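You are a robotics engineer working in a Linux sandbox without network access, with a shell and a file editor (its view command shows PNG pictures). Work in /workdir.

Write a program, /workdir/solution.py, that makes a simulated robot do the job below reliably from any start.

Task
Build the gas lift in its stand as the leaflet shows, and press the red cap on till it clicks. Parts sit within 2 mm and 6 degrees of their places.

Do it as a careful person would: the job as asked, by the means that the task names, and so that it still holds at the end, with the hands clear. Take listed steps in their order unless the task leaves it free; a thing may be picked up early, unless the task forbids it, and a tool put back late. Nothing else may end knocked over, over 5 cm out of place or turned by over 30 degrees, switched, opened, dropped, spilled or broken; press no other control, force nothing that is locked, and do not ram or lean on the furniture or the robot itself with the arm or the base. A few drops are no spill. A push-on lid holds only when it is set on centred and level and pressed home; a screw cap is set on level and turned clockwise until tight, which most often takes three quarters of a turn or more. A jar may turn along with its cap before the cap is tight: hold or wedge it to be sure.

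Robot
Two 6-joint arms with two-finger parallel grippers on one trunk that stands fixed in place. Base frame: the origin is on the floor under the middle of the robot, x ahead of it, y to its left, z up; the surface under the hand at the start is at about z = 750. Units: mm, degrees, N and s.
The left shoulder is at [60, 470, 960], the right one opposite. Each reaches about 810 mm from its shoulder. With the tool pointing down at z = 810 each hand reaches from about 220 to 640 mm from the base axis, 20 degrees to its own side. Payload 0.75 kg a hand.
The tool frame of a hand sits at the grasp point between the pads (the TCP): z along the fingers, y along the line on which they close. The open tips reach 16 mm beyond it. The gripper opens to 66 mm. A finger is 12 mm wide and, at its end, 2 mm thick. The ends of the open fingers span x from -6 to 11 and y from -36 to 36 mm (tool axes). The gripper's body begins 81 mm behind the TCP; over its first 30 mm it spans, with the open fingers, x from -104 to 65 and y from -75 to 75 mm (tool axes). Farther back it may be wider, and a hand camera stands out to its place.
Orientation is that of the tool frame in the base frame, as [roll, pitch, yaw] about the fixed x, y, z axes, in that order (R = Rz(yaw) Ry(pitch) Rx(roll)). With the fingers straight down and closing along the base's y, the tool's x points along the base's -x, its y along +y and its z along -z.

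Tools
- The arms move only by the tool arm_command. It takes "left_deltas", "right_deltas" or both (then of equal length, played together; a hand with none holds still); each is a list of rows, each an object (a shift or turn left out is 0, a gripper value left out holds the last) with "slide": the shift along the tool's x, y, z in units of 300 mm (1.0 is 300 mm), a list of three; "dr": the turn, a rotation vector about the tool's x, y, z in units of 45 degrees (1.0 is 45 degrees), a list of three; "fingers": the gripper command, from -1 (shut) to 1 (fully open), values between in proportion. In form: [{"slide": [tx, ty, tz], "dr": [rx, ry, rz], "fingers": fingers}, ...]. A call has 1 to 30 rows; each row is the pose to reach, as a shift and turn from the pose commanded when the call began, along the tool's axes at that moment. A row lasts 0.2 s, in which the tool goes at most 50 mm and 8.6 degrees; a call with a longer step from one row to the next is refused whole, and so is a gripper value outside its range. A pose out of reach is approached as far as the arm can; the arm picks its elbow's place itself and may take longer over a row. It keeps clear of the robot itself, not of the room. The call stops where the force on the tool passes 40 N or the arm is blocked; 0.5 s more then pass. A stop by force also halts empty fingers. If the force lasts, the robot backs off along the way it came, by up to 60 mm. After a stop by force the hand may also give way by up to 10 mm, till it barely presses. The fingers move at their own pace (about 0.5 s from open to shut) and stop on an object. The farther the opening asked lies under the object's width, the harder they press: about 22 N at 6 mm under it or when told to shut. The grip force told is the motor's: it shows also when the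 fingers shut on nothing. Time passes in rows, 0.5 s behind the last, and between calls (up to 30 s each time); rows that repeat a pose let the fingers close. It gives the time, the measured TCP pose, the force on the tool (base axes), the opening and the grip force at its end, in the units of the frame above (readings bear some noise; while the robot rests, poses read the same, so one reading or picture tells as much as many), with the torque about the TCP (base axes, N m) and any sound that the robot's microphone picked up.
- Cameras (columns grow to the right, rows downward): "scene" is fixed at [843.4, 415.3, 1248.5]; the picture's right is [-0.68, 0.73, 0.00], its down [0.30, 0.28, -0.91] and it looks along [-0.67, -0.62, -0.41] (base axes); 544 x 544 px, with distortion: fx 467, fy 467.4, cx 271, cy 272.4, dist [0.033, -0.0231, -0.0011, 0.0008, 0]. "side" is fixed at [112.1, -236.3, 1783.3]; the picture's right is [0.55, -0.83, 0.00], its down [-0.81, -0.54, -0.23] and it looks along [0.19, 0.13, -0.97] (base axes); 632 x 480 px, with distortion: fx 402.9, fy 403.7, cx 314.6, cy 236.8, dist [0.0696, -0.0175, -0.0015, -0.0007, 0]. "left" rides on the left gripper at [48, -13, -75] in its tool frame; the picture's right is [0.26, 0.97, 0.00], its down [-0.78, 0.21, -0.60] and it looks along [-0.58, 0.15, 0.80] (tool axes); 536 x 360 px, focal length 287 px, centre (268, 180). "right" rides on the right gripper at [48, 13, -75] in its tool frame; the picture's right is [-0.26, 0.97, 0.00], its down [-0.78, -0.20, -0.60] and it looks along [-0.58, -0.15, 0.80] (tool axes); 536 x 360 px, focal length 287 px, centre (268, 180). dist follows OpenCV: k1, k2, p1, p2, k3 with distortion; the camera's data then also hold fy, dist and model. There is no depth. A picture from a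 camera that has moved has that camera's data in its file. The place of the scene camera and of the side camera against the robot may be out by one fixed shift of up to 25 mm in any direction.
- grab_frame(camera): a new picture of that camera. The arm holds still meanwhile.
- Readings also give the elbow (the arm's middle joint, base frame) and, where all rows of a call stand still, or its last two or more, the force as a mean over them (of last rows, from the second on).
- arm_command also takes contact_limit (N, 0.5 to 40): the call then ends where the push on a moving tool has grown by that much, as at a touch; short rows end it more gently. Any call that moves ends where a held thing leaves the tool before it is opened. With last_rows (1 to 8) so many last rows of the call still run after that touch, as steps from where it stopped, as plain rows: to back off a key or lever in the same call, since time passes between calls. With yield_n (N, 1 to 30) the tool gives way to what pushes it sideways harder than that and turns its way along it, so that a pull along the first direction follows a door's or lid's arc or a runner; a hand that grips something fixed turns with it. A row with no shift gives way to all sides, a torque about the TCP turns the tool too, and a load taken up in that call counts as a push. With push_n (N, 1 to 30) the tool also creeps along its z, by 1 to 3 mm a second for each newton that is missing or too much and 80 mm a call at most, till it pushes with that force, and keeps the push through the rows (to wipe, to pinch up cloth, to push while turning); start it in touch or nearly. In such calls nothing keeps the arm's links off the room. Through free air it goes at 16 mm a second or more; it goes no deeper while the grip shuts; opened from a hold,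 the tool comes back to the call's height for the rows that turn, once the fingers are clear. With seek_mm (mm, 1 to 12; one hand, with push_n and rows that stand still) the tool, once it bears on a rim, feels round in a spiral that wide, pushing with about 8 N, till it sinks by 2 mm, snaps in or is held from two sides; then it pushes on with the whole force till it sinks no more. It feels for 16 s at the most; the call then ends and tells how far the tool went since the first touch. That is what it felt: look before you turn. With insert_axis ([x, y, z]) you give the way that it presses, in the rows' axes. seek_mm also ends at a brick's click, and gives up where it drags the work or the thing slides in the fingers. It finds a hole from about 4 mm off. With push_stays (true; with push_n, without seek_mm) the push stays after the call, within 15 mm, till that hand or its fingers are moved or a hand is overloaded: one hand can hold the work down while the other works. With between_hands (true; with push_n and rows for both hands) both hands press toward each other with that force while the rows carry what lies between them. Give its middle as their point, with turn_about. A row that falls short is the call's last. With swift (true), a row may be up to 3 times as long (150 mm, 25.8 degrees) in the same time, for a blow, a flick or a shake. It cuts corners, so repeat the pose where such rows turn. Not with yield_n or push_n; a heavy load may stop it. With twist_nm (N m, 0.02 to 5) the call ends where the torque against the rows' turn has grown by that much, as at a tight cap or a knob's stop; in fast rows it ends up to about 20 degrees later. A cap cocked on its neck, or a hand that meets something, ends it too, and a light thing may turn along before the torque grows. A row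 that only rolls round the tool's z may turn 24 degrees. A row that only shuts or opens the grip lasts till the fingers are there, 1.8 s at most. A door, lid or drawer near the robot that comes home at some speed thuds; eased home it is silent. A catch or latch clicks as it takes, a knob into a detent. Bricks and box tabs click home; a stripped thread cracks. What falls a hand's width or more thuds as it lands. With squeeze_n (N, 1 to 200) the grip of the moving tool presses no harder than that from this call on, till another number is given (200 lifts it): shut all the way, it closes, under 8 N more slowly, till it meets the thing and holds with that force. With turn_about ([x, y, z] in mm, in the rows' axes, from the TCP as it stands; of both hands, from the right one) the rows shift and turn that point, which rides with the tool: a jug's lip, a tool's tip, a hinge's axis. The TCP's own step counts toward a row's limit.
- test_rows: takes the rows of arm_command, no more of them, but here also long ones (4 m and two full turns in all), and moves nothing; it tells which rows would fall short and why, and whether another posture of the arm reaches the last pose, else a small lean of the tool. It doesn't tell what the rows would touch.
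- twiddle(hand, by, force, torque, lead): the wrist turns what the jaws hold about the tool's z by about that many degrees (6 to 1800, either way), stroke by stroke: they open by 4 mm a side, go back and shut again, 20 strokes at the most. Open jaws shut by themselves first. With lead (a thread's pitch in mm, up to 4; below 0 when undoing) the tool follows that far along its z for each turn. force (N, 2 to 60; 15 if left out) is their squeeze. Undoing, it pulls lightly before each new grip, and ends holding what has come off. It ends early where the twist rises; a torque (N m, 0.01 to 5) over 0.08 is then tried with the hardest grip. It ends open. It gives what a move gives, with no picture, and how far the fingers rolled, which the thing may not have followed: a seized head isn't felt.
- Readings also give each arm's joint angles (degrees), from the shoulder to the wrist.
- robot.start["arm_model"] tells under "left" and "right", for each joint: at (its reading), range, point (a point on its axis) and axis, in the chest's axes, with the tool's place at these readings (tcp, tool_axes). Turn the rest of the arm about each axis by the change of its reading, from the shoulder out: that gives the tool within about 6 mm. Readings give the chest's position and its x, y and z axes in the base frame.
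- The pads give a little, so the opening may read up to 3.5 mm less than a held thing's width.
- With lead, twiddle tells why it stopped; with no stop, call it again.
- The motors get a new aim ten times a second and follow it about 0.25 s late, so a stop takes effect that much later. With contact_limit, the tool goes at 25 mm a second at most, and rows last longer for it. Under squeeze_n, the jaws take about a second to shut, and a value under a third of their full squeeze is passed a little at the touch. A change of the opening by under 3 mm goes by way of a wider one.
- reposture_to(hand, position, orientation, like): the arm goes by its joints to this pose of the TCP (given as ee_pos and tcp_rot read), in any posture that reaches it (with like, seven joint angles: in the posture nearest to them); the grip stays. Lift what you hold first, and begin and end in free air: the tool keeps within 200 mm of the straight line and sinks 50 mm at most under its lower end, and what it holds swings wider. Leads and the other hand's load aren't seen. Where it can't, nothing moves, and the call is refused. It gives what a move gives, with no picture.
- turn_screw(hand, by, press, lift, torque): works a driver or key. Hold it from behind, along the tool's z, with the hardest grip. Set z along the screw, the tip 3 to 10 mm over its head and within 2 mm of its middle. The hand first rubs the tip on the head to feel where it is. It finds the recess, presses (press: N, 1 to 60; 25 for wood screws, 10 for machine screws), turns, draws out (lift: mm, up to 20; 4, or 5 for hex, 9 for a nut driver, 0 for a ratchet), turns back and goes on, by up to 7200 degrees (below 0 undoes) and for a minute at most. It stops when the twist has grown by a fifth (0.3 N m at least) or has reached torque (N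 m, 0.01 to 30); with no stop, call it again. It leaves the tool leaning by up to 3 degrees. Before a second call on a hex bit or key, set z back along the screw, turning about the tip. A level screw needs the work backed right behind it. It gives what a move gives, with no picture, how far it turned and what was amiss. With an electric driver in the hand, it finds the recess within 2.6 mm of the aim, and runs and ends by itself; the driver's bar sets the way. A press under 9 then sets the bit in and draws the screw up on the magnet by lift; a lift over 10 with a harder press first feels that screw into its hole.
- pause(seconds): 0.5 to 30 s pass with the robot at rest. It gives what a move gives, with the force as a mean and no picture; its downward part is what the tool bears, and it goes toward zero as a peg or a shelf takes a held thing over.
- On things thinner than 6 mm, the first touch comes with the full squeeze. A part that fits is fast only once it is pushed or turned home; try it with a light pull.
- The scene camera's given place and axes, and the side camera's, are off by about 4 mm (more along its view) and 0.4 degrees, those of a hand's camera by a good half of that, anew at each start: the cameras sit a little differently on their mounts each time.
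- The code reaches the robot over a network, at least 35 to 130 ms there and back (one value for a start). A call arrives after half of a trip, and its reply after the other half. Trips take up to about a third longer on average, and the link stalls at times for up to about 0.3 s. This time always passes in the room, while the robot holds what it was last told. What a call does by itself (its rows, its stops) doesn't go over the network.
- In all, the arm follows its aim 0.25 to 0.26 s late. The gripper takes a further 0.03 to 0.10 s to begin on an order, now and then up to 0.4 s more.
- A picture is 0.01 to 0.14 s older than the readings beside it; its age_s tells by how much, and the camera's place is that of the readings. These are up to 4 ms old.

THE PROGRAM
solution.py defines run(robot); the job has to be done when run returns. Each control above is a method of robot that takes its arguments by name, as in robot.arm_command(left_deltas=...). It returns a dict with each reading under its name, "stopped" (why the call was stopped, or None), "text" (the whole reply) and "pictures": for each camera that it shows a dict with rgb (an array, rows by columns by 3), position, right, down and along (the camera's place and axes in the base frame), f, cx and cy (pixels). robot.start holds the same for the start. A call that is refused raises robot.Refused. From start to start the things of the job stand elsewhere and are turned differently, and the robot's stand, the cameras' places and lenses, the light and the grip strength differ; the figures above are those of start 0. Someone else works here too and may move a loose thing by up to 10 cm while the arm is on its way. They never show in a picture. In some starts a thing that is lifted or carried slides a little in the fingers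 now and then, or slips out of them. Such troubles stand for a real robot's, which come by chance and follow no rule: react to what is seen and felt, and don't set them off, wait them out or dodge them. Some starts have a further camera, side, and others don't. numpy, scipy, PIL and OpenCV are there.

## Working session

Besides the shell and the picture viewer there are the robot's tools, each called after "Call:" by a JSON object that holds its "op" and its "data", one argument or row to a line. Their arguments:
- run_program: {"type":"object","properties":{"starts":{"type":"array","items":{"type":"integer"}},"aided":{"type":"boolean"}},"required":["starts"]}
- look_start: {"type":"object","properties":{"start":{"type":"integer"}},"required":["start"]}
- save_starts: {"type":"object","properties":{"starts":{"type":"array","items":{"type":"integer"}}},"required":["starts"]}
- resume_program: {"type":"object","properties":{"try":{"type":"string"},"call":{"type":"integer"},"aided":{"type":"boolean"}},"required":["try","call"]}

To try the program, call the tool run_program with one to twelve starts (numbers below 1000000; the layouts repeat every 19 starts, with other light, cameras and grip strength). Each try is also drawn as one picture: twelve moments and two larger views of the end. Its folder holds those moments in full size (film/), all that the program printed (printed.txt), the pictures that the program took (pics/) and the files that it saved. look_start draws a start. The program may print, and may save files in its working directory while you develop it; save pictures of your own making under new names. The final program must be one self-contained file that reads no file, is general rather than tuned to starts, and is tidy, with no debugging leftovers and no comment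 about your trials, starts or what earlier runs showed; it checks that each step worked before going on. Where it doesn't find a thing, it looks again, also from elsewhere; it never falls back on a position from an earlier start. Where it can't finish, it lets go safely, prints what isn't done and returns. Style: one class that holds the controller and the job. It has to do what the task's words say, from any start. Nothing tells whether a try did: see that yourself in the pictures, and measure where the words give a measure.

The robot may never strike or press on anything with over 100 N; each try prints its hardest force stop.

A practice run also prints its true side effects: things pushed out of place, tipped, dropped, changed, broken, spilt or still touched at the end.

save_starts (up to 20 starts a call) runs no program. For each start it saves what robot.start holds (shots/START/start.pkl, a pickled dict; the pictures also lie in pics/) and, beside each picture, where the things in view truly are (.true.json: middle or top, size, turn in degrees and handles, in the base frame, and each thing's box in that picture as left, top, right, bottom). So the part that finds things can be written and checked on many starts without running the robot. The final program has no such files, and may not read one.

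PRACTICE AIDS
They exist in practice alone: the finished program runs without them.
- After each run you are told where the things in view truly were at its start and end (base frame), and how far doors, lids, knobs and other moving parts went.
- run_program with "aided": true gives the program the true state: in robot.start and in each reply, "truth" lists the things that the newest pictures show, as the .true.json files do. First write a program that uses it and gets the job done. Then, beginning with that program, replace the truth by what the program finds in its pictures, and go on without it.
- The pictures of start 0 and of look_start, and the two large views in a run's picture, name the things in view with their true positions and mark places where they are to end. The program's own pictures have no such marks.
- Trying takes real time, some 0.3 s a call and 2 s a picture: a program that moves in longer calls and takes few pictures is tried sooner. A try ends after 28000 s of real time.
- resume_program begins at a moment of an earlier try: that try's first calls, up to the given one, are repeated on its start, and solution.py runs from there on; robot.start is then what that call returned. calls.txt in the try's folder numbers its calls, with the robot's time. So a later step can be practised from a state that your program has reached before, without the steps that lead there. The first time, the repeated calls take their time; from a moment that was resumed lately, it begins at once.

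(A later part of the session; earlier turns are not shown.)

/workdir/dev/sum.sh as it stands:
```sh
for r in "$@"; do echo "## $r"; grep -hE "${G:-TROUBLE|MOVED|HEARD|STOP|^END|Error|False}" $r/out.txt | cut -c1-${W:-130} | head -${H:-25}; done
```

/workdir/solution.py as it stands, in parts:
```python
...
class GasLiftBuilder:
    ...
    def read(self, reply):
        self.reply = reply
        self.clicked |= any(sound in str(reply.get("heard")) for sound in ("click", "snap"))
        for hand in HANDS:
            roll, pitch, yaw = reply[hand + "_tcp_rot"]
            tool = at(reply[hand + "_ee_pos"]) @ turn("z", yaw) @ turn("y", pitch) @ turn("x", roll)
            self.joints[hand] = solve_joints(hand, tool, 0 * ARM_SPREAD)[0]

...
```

```bash
cd /workdir; cp my/final_v2.py solution.py; G="TROUBLE|sink .* -> [0-9]|\?s" H=22 W=150 sh dev/sum.sh runs/043_*
```

```text
## runs/043_start6014
## runs/043_start71234
#102 p33 sink 34..-12 -> 0.2 F[1.6 1.7 0.5 1.6 0.7 5.9] lag[-0.3 -0.4 4.5]
#143 p40 sink 77..-12 -> 36.9 F[3 2.7 3.5 3.2 2.4 6.3] lag[0.4 -0.5 2.5]
#324 p78 cg [0.64 0.64] w48.1 [59.4 -1.7 81.8][-36.9 1.1] m[-111.8 -241.3 73.1]/1 t[-112 -244 72]/1 b?s
#327 p79 cg [0.63 0.63] w48.1 [59.5 -1.7 81.8][-36.9 1] m[-111.6 -239.6 60.7]/1 t[-111 -242 60]/1 b?s
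#332 p79 sink 8..-12 -> 0.7 F[1 1 0.5 1 3.3 6.5] lag[2.1 0.2 6]
#411 p88 confirm 0.73 m[-57.9 -135.6 -2.4]/0 t[-57 -134 -3]/0 b?s 
## runs/043_start71239
#99 p30 confirm TROUBLE the rubber buffer isn't where it was [0.01 0.01]
#173 p50 sink 77..-12 -> 2.7 F[3 3 2.9 3.2 3.4 6.5] lag[0.8 -1.9 3]
#308 p81 cg [0.62 0.62] w48.5 [2.9 0 101.7][0 0] m[-61.7 -127.7 74.1]/1 t[-64 -128 74]/1 b?s
#403 p93 cg [0.66 0.66] w20.5 [8.4 0.1 18.9][-29.2 -0.2] m[0.6 -0.6 214.7]/0 t[0 -3 215]/1 ?s
#403 p93 lower TROUBLE the stand isn't where it was [0.66 0.66]
```

```bash
cd /workdir; cmp solution.py my/final_v2.py && echo same; python -c "print([n%19 for n in (71247,71248,71249,380000,512345,640021,777013,901230)])"
```

```text
same
[16, 17, 18, 0, 10, 6, 8, 3]
```

Call:
{"op": "run_program", "data": {
  "starts": [71247,71248,71249,380000,512345,640021,777013,901230]
}}

```text
start 71247: the program ran to its end; ended at 847 s after 442 calls; force stops 0; side effects: none; picture: runs/044_start71247/film.png
truly, at the start (base frame, mm): gas lift stand middle [400.0, 174.0, 771.0], turned 140.0 degrees; gas cylinder middle [511.0, -68.0, 851.0], turned -90.0 degrees; rubber buffer middle [466.0, -101.0, 770.0], turned 88.0 degrees; bearing washer middle [426.0, -123.0, 771.0], turned -90.0 degrees; ball cage middle [425.0, -188.0, 772.0], turned -90.0 degrees; bearing washer middle [425.0, -253.0, 771.0], turned -90.0 degrees; outer tube middle [511.0, -158.0, 825.0], turned -90.0 degrees; retaining cap middle [348.0, -88.0, 759.0], turned 110.0 degrees; gas lift parts board middle [471.0, -158.0, 766.0], turned -90.0 degrees; screw middle [636.0, 274.0, 821.0], turned -90.0 degrees; gas lift leaflet middle [770.0, 40.0, 963.0], turned -90.0 degrees; flat screwdriver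 middle [818.0, -192.0, 764.0], turned 6.0 degrees
truly, at the end (base frame, mm): gas lift stand middle [400.0, 174.0, 771.0], turned 140.0 degrees; gas cylinder middle [400.0, 173.0, 855.0], turned -51.0 degrees; rubber buffer middle [400.0, 172.0, 884.0], turned 136.0 degrees; bearing washer middle [400.0, 173.0, 917.0], turned -145.0 degrees; ball cage middle [400.0, 173.0, 921.0], turned 1.0 degrees; bearing washer middle [400.0, 173.0, 924.0], turned -111.0 degrees; outer tube middle [401.0, 172.0, 867.0], turned -56.0 degrees; retaining cap middle [400.0, 173.0, 940.0], turned 131.0 degrees
truly, parts that move: tension knob turns from 0 (shut) to 2160 (open) degrees: 720 at the start, 720 to 720 on the way, 720 at the end; rocking housing turns from 0 (shut) to 12 (open) degrees: -0 at the start, -0 to -0 on the way, -0 at the end; gas lift column slides from 0 (shut) to 100 (open) mm: 100 at the start, 100 to 100 on the way, 100 at the end
The gas lift is built and its cap has clicked.

start 71248: the program ran to its end; ended at 835 s after 457 calls; force stops 0; side effects: none; picture: runs/044_start71248/film.png
truly, at the start (base frame, mm): gas lift stand middle [340.0, 268.0, 771.0], turned 159.0 degrees; gas cylinder middle [461.0, -3.0, 851.0], turned -93.0 degrees; rubber buffer middle [302.0, -52.0, 758.0], turned 92.0 degrees; bearing washer middle [373.0, -53.0, 771.0], turned -93.0 degrees; ball cage middle [369.0, -118.0, 772.0], turned -93.0 degrees; bearing washer middle [366.0, -183.0, 771.0], turned -93.0 degrees; outer tube middle [458.0, -337.0, 775.0], turned 32.0 degrees; retaining cap middle [457.0, 60.0, 761.0], turned -5.0 degrees; gas lift parts board middle [416.0, -91.0, 766.0], turned -93.0 degrees; screw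 middle [586.0, 324.0, 821.0], turned -90.0 degrees; gas lift leaflet middle [720.0, 90.0, 963.0], turned -90.0 degrees; chair seat middle [778.0, 132.0, 790.0], turned -90.0 degrees
truly, at the end (base frame, mm): gas lift stand middle [340.0, 268.0, 771.0], turned 159.0 degrees; gas cylinder middle [340.0, 268.0, 855.0], turned -41.0 degrees; rubber buffer middle [339.0, 268.0, 884.0], turned -167.0 degrees; bearing washer middle [340.0, 268.0, 917.0], turned -141.0 degrees; ball cage middle [340.0, 268.0, 921.0], turned -152.0 degrees; bearing washer middle [341.0, 268.0, 924.0], turned 23.0 degrees; outer tube middle [339.0, 268.0, 867.0], turned -174.0 degrees; retaining cap middle [340.0, 268.0, 940.0], turned -35.0 degrees; screw middle [586.0, 324.0, 821.0], turned -90.0 degrees
truly, parts that move: tension knob turns from 0 (shut) to 2160 (open) degrees: 720 at the start, 720 to 720 on the way, 720 at the end; gas lift column slides from 0 (shut) to 100 (open) mm: 100 at the start, 100 to 100 on the way, 100 at the end; rocking housing turns from 0 (shut) to 12 (open) degrees: -0 at the start, -0 to -0 on the way, -0 at the end; height lever turns from 0 (shut) to 10 (open) degrees: -0 at the start, -0 to -0 on the way, -0 at the end
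The gas lift is built and its cap has clicked.

start 71249: the program ran to its end; ended at 841 s after 443 calls; force stops 0; side effects: none; picture: runs/044_start71249/film.png
truly, at the start (base frame, mm): gas lift stand middle [395.0, 245.0, 771.0], turned 178.0 degrees; gas cylinder middle [415.0, -18.0, 851.0], turned -83.0 degrees; rubber buffer middle [472.0, -211.0, 770.0], turned -112.0 degrees; bearing washer middle [337.0, -83.0, 771.0], turned -83.0 degrees; ball cage middle [345.0, -147.0, 772.0], turned -83.0 degrees; bearing washer middle [353.0, -212.0, 771.0], turned -83.0 degrees; outer tube middle [426.0, -107.0, 825.0], turned -83.0 degrees; retaining cap middle [306.0, 67.0, 759.0], turned 132.0 degrees; gas lift parts board middle [386.0, -112.0, 766.0], turned -83.0 degrees; screw middle [586.0, 324.0, 821.0], turned -90.0 degrees; gas lift leaflet middle [720.0, 90.0, 963.0], turned -90.0 degrees; chair seat middle [778.0, 132.0, 790.0], turned -90.0 degrees
truly, at the end (base frame, mm): gas lift stand middle [395.0, 245.0, 771.0], turned 178.0 degrees; gas cylinder middle [395.0, 244.0, 855.0], turned -49.0 degrees; rubber buffer middle [394.0, 244.0, 884.0], turned -59.0 degrees; bearing washer middle [395.0, 245.0, 917.0], turned 12.0 degrees; ball cage middle [395.0, 245.0, 921.0], turned 27.0 degrees; bearing washer middle [395.0, 245.0, 924.0], turned 164.0 degrees; outer tube middle [394.0, 244.0, 867.0], turned -80.0 degrees; retaining cap middle [395.0, 244.0, 940.0], turned 160.0 degrees; screw middle [586.0, 324.0, 821.0], turned -90.0 degrees
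truly, parts that move: tension knob turns from 0 (shut) to 2160 (open) degrees: 720 at the start, 720 to 720 on the way, 720 at the end; gas lift column slides from 0 (shut) to 100 (open) mm: 100 at the start, 100 to 100 on the way, 100 at the end; rocking housing turns from 0 (shut) to 12 (open) degrees: -0 at the start, -0 to -0 on the way, -0 at the end
The gas lift is built and its cap has clicked.

start 380000: the program ran to its end; ended at 1174 s after 598 calls; force stops 0; side effects: none; picture: runs/044_start380000/film.png
truly, at the start (base frame, mm): gas lift stand middle [323.0, 171.0, 771.0], turned -89.0 degrees; gas cylinder middle [335.0, -50.0, 851.0], turned -93.0 degrees; rubber buffer middle [286.0, -232.0, 770.0], turned -16.0 degrees; bearing washer middle [248.0, -101.0, 771.0], turned -93.0 degrees; ball cage middle [244.0, -165.0, 772.0], turned -93.0 degrees; bearing washer middle [241.0, -230.0, 771.0], turned -93.0 degrees; outer tube middle [205.0, -372.0, 775.0], turned -3.0 degrees; retaining cap middle [277.0, 21.0, 761.0], turned 5.0 degrees; tension knob middle [614.0, -389.0, 846.0], turned to 720.0 degrees (shut 0.0, open 2160.0); gas lift column middle [696.0, -384.0, 1078.0], slid to 100.0 (shut 0.0, open 100.0); rocking housing middle [669.0, -385.0, 809.0], turned to -0.0 degrees (shut 0.0, open 12.0); gas lift leaflet middle [620.0, 40.0, 963.0], turned -90.0 degrees; screw middle [486.0, 274.0, 821.0], turned -90.0 degrees; height lever middle [689.0, -592.0, 800.0], turned to -0.0 degrees (shut 0.0, open 10.0); tilt mechanism middle [680.0, -385.0, 773.0], turned -86.0 degrees; gas lift parts board middle [291.0, -138.0, 766.0], turned -93.0 degrees
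truly, at the end (base frame, mm): gas lift stand middle [357.0, 260.0, 771.0], turned -92.0 degrees; gas cylinder middle [356.0, 261.0, 855.0], turned -99.0 degrees; rubber buffer middle [356.0, 260.0, 884.0], turned 81.0 degrees; bearing washer middle [357.0, 261.0, 917.0], turned -141.0 degrees; ball cage middle [357.0, 261.0, 921.0], turned -141.0 degrees; bearing washer middle [356.0, 261.0, 924.0], turned -133.0 degrees; outer tube middle [356.0, 261.0, 867.0], turned -108.0 degrees; retaining cap middle [356.0, 261.0, 940.0], turned -101.0 degrees; gas lift column middle [696.0, -384.0, 1078.0], slid to 100.0 (shut 0.0, open 100.0); screw middle [486.0, 274.0, 821.0], turned -90.0 degrees; tension knob middle [614.0, -389.0, 846.0], turned to 720.0 degrees (shut 0.0, open 2160.0); cross-head screwdriver middle [516.0, 450.0, 764.0], turned -95.0 degrees; screw middle [576.0, 470.0, 770.0], turned 172.0 degrees; screw middle [590.0, 464.0, 766.0], turned 93.0 degrees; screw middle [590.0, 419.0, 769.0], turned -159.0 degrees; screw middle [592.0, 425.0, 766.0], turned -45.0 degrees
truly, parts that move: tension knob turns from 0 (shut) to 2160 (open) degrees: 720 at the start, 720 to 720 on the way, 720 at the end; gas lift column slides from 0 (shut) to 100 (open) mm: 100 at the start, 100 to 100 on the way, 100 at the end; rocking housing turns from 0 (shut) to 12 (open) degrees: -0 at the start, -0 to -0 on the way, -0 at the end; height lever turns from 0 (shut) to 10 (open) degrees: -0 at the start, -0 to -0 on the way, -0 at the end
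Trouble: the stand isn't where it was.
Trouble: neither hand can deal with the outer tube.
Trouble: the fingers didn't get hold of the outer tube.
The gas lift is built and its cap has clicked.

start 512345: the program ran to its end; ended at 692 s after 368 calls; force stops 0; side effects: none; picture: runs/044_start512345/film.png
truly, at the start (base frame, mm): gas lift stand middle [289.0, 82.0, 771.0], turned 9.0 degrees; gas cylinder middle [340.0, -150.0, 851.0], turned -90.0 degrees; rubber buffer middle [245.0, -399.0, 758.0], turned -20.0 degrees; bearing washer middle [255.0, -205.0, 771.0], turned -90.0 degrees; ball cage middle [255.0, -270.0, 772.0], turned -90.0 degrees; bearing washer middle [255.0, -335.0, 771.0], turned -90.0 degrees; outer tube middle [291.0, -55.0, 813.0], turned 72.0 degrees; retaining cap middle [207.0, -240.0, 759.0], turned -140.0 degrees; gas lift parts board middle [300.0, -240.0, 766.0], turned -90.0 degrees; screw middle [486.0, 174.0, 821.0], turned -90.0 degrees; gas lift leaflet middle [620.0, -60.0, 963.0], turned -90.0 degrees; tension knob middle [614.0, -489.0, 846.0], turned to 720.0 degrees (shut 0.0, open 2160.0); flat screwdriver middle [668.0, -292.0, 764.0], turned 6.0 degrees; gas lift column middle [696.0, -484.0, 1078.0], slid to 100.0 (shut 0.0, open 100.0); rocking housing middle [669.0, -485.0, 809.0], turned to -0.0 degrees (shut 0.0, open 12.0); screw middle [613.0, 167.0, 821.0], turned -90.0 degrees
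truly, at the end (base frame, mm): gas lift stand middle [289.0, 82.0, 771.0], turned 9.0 degrees; gas cylinder middle [289.0, 82.0, 855.0], turned -54.0 degrees; rubber buffer middle [289.0, 81.0, 884.0], turned 139.0 degrees; bearing washer middle [290.0, 82.0, 917.0], turned 144.0 degrees; ball cage middle [290.0, 82.0, 921.0], turned 155.0 degrees; bearing washer middle [290.0, 82.0, 924.0], turned 143.0 degrees; outer tube middle [289.0, 81.0, 867.0], turned 79.0 degrees; retaining cap middle [289.0, 82.0, 940.0], turned 137.0 degrees; gas lift column middle [696.0, -484.0, 1078.0], slid to 100.0 (shut 0.0, open 100.0); tension knob middle [614.0, -489.0, 846.0], turned to 720.0 degrees (shut 0.0, open 2160.0); cross-head screwdriver middle [516.0, 350.0, 764.0], turned -95.0 degrees
truly, parts that move: tension knob turns from 0 (shut) to 2160 (open) degrees: 720 at the start, 720 to 720 on the way, 720 at the end; gas lift column slides from 0 (shut) to 100 (open) mm: 100 at the start, 100 to 100 on the way, 100 at the end; rocking housing turns from 0 (shut) to 12 (open) degrees: -0 at the start, -0 to -0 on the way, -0 at the end
The gas lift is built and its cap has clicked.

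start 640021: the program ran to its end; ended at 750 s after 411 calls; force stops 0; side effects: none; picture: runs/044_start640021/film.png
truly, at the start (base frame, mm): gas lift stand middle [317.0, 139.0, 771.0], turned -15.0 degrees; gas cylinder middle [379.0, -13.0, 851.0], turned -87.0 degrees; rubber buffer middle [433.0, 113.0, 758.0], turned -76.0 degrees; bearing washer middle [297.0, -73.0, 771.0], turned -87.0 degrees; ball cage middle [301.0, -138.0, 772.0], turned -87.0 degrees; bearing washer middle [304.0, -203.0, 771.0], turned -87.0 degrees; outer tube middle [418.0, -313.0, 813.0], turned -57.0 degrees; retaining cap middle [254.0, -221.0, 759.0], turned 141.0 degrees; gas lift parts board middle [344.0, -106.0, 766.0], turned -87.0 degrees; gas lift leaflet middle [670.0, 40.0, 963.0], turned -90.0 degrees; flat screwdriver middle [718.0, -192.0, 764.0], turned 6.0 degrees; tension knob middle [664.0, -389.0, 846.0], turned to 720.0 degrees (shut 0.0, open 2160.0); screw middle [536.0, 274.0, 821.0], turned -90.0 degrees; rocking housing middle [719.0, -385.0, 809.0], turned to -0.0 degrees (shut 0.0, open 12.0); chair seat middle [728.0, 82.0, 790.0], turned -90.0 degrees; gas lift column middle [746.0, -384.0, 1078.0], slid to 100.0 (shut 0.0, open 100.0)
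truly, at the end (base frame, mm): gas lift stand middle [317.0, 139.0, 771.0], turned -15.0 degrees; gas cylinder middle [316.0, 139.0, 855.0], turned -85.0 degrees; rubber buffer middle [316.0, 139.0, 884.0], turned -50.0 degrees; bearing washer middle [316.0, 140.0, 917.0], turned -3.0 degrees; ball cage middle [316.0, 140.0, 921.0], turned -145.0 degrees; bearing washer middle [316.0, 140.0, 924.0], turned 92.0 degrees; outer tube middle [315.0, 139.0, 867.0], turned -44.0 degrees; retaining cap middle [316.0, 139.0, 940.0], turned 180.0 degrees; gas lift column middle [746.0, -384.0, 1078.0], slid to 100.0 (shut 0.0, open 100.0); screw middle [536.0, 274.0, 821.0], turned -90.0 degrees; cross-head screwdriver middle [566.0, 450.0, 764.0], turned -95.0 degrees; tension knob middle [664.0, -389.0, 846.0], turned to 720.0 degrees (shut 0.0, open 2160.0)
truly, parts that move: tension knob turns from 0 (shut) to 2160 (open) degrees: 720 at the start, 720 to 720 on the way, 720 at the end; rocking housing turns from 0 (shut) to 12 (open) degrees: -0 at the start, -0 to -0 on the way, -0 at the end; gas lift column slides from 0 (shut) to 100 (open) mm: 100 at the start, 100 to 100 on the way, 100 at the end; height lever turns from 0 (shut) to 10 (open) degrees: -0 at the start, -0 to -0 on the way, -0 at the end
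The gas lift is built and its cap has clicked.

start 777013: the program ran to its end; ended at 949 s after 469 calls; force stops 0; side effects: none; picture: runs/044_start777013/film.png
truly, at the start (base frame, mm): gas lift stand middle [418.0, 70.0, 771.0], turned 89.0 degrees; gas cylinder middle [508.0, -82.0, 851.0], turned -89.0 degrees; rubber buffer middle [523.0, -2.0, 758.0], turned -101.0 degrees; bearing washer middle [424.0, -139.0, 771.0], turned -89.0 degrees; ball cage middle [425.0, -204.0, 772.0], turned -89.0 degrees; bearing washer middle [426.0, -269.0, 771.0], turned -89.0 degrees; outer tube middle [489.0, -211.0, 825.0], turned -159.0 degrees; retaining cap middle [420.0, -361.0, 759.0], turned -123.0 degrees; gas lift parts board middle [469.0, -173.0, 766.0], turned -89.0 degrees; screw middle [636.0, 224.0, 821.0], turned -90.0 degrees; tension knob middle [764.0, -439.0, 846.0], turned to 720.0 degrees (shut 0.0, open 2160.0); gas lift leaflet middle [770.0, -10.0, 963.0], turned -90.0 degrees; flat screwdriver middle [818.0, -242.0, 764.0], turned 6.0 degrees
truly, at the end (base frame, mm): gas lift stand middle [418.0, 70.0, 771.0], turned 89.0 degrees; gas cylinder middle [418.0, 70.0, 855.0], turned -82.0 degrees; rubber buffer middle [418.0, 70.0, 884.0], turned -99.0 degrees; bearing washer middle [418.0, 71.0, 917.0], turned 22.0 degrees; ball cage middle [418.0, 71.0, 921.0], turned -8.0 degrees; bearing washer middle [418.0, 70.0, 924.0], turned -122.0 degrees; outer tube middle [418.0, 71.0, 867.0], turned -123.0 degrees; retaining cap middle [418.0, 70.0, 940.0], turned -153.0 degrees
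truly, parts that move: tension knob turns from 0 (shut) to 2160 (open) degrees: 720 at the start, 720 to 720 on the way, 720 at the end; rocking housing turns from 0 (shut) to 12 (open) degrees: -0 at the start, -0 to -0 on the way, -0 at the end; spares carton back wall turns from 90 (shut) to 0 (open) degrees: 178 at the start, 178 to 178 on the way, 178 at the end; spares carton right bottom flap turns from 90 (shut) to 0 (open) degrees: -0 at the start, -0 to -0 on the way, -0 at the end; gas lift column slides from 0 (shut) to 100 (open) mm: 100 at the start, 100 to 100 on the way, 100 at the end
Trouble: the gas cylinder slid through the fingers.
The gas lift is built and its cap has clicked.

start 901230: the program ran to its end; ended at 859 s after 457 calls; force stops 0; side effects: none; picture: runs/044_start901230/film.png
truly, at the start (base frame, mm): gas lift stand middle [448.0, 207.0, 771.0], turned 111.0 degrees; gas cylinder middle [507.0, -10.0, 851.0], turned -92.0 degrees; rubber buffer middle [477.0, 50.0, 764.0], turned 79.0 degrees; bearing washer middle [420.0, -61.0, 771.0], turned -92.0 degrees; ball cage middle [417.0, -126.0, 772.0], turned -92.0 degrees; bearing washer middle [414.0, -191.0, 771.0], turned -92.0 degrees; outer tube middle [417.0, -339.0, 774.0], turned 179.0 degrees; retaining cap middle [391.0, 73.0, 759.0], turned -155.0 degrees; gas lift parts board middle [463.0, -98.0, 766.0], turned -92.0 degrees; screw middle [636.0, 324.0, 821.0], turned -90.0 degrees
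truly, at the end (base frame, mm): gas lift stand middle [498.0, 259.0, 771.0], turned 107.0 degrees; gas cylinder middle [498.0, 259.0, 855.0], turned -114.0 degrees; rubber buffer middle [497.0, 259.0, 884.0], turned 83.0 degrees; bearing washer middle [497.0, 259.0, 917.0], turned -137.0 degrees; ball cage middle [498.0, 259.0, 921.0], turned -121.0 degrees; bearing washer middle [497.0, 260.0, 924.0], turned -127.0 degrees; outer tube middle [498.0, 259.0, 867.0], turned -11.0 degrees; retaining cap middle [498.0, 259.0, 940.0], turned -132.0 degrees; screw middle [636.0, 324.0, 821.0], turned -90.0 degrees
truly, parts that move: tension knob turns from 0 (shut) to 2160 (open) degrees: 720 at the start, 720 to 720 on the way, 720 at the end; gas lift column slides from 0 (shut) to 100 (open) mm: 100 at the start, 100 to 100 on the way, 100 at the end; rocking housing turns from 0 (shut) to 12 (open) degrees: -0 at the start, -0 to -0 on the way, -0 at the end; height lever turns from 0 (shut) to 10 (open) degrees: -0 at the start, -0 to -0 on the way, -0 at the end
Trouble: the stand isn't where it was.
The gas lift is built and its cap has clicked.
```

```bash
cd /workdir && cmp solution.py my/final_v2.py && echo same && wc -l solution.py && python -c "import ast;ast.parse(open('solution.py').read());print('ok')" && grep -n -i -E "truth|open\(|debug|imwrite|pickle" solution.py | head
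```

```text
same
1686 solution.py
ok
```

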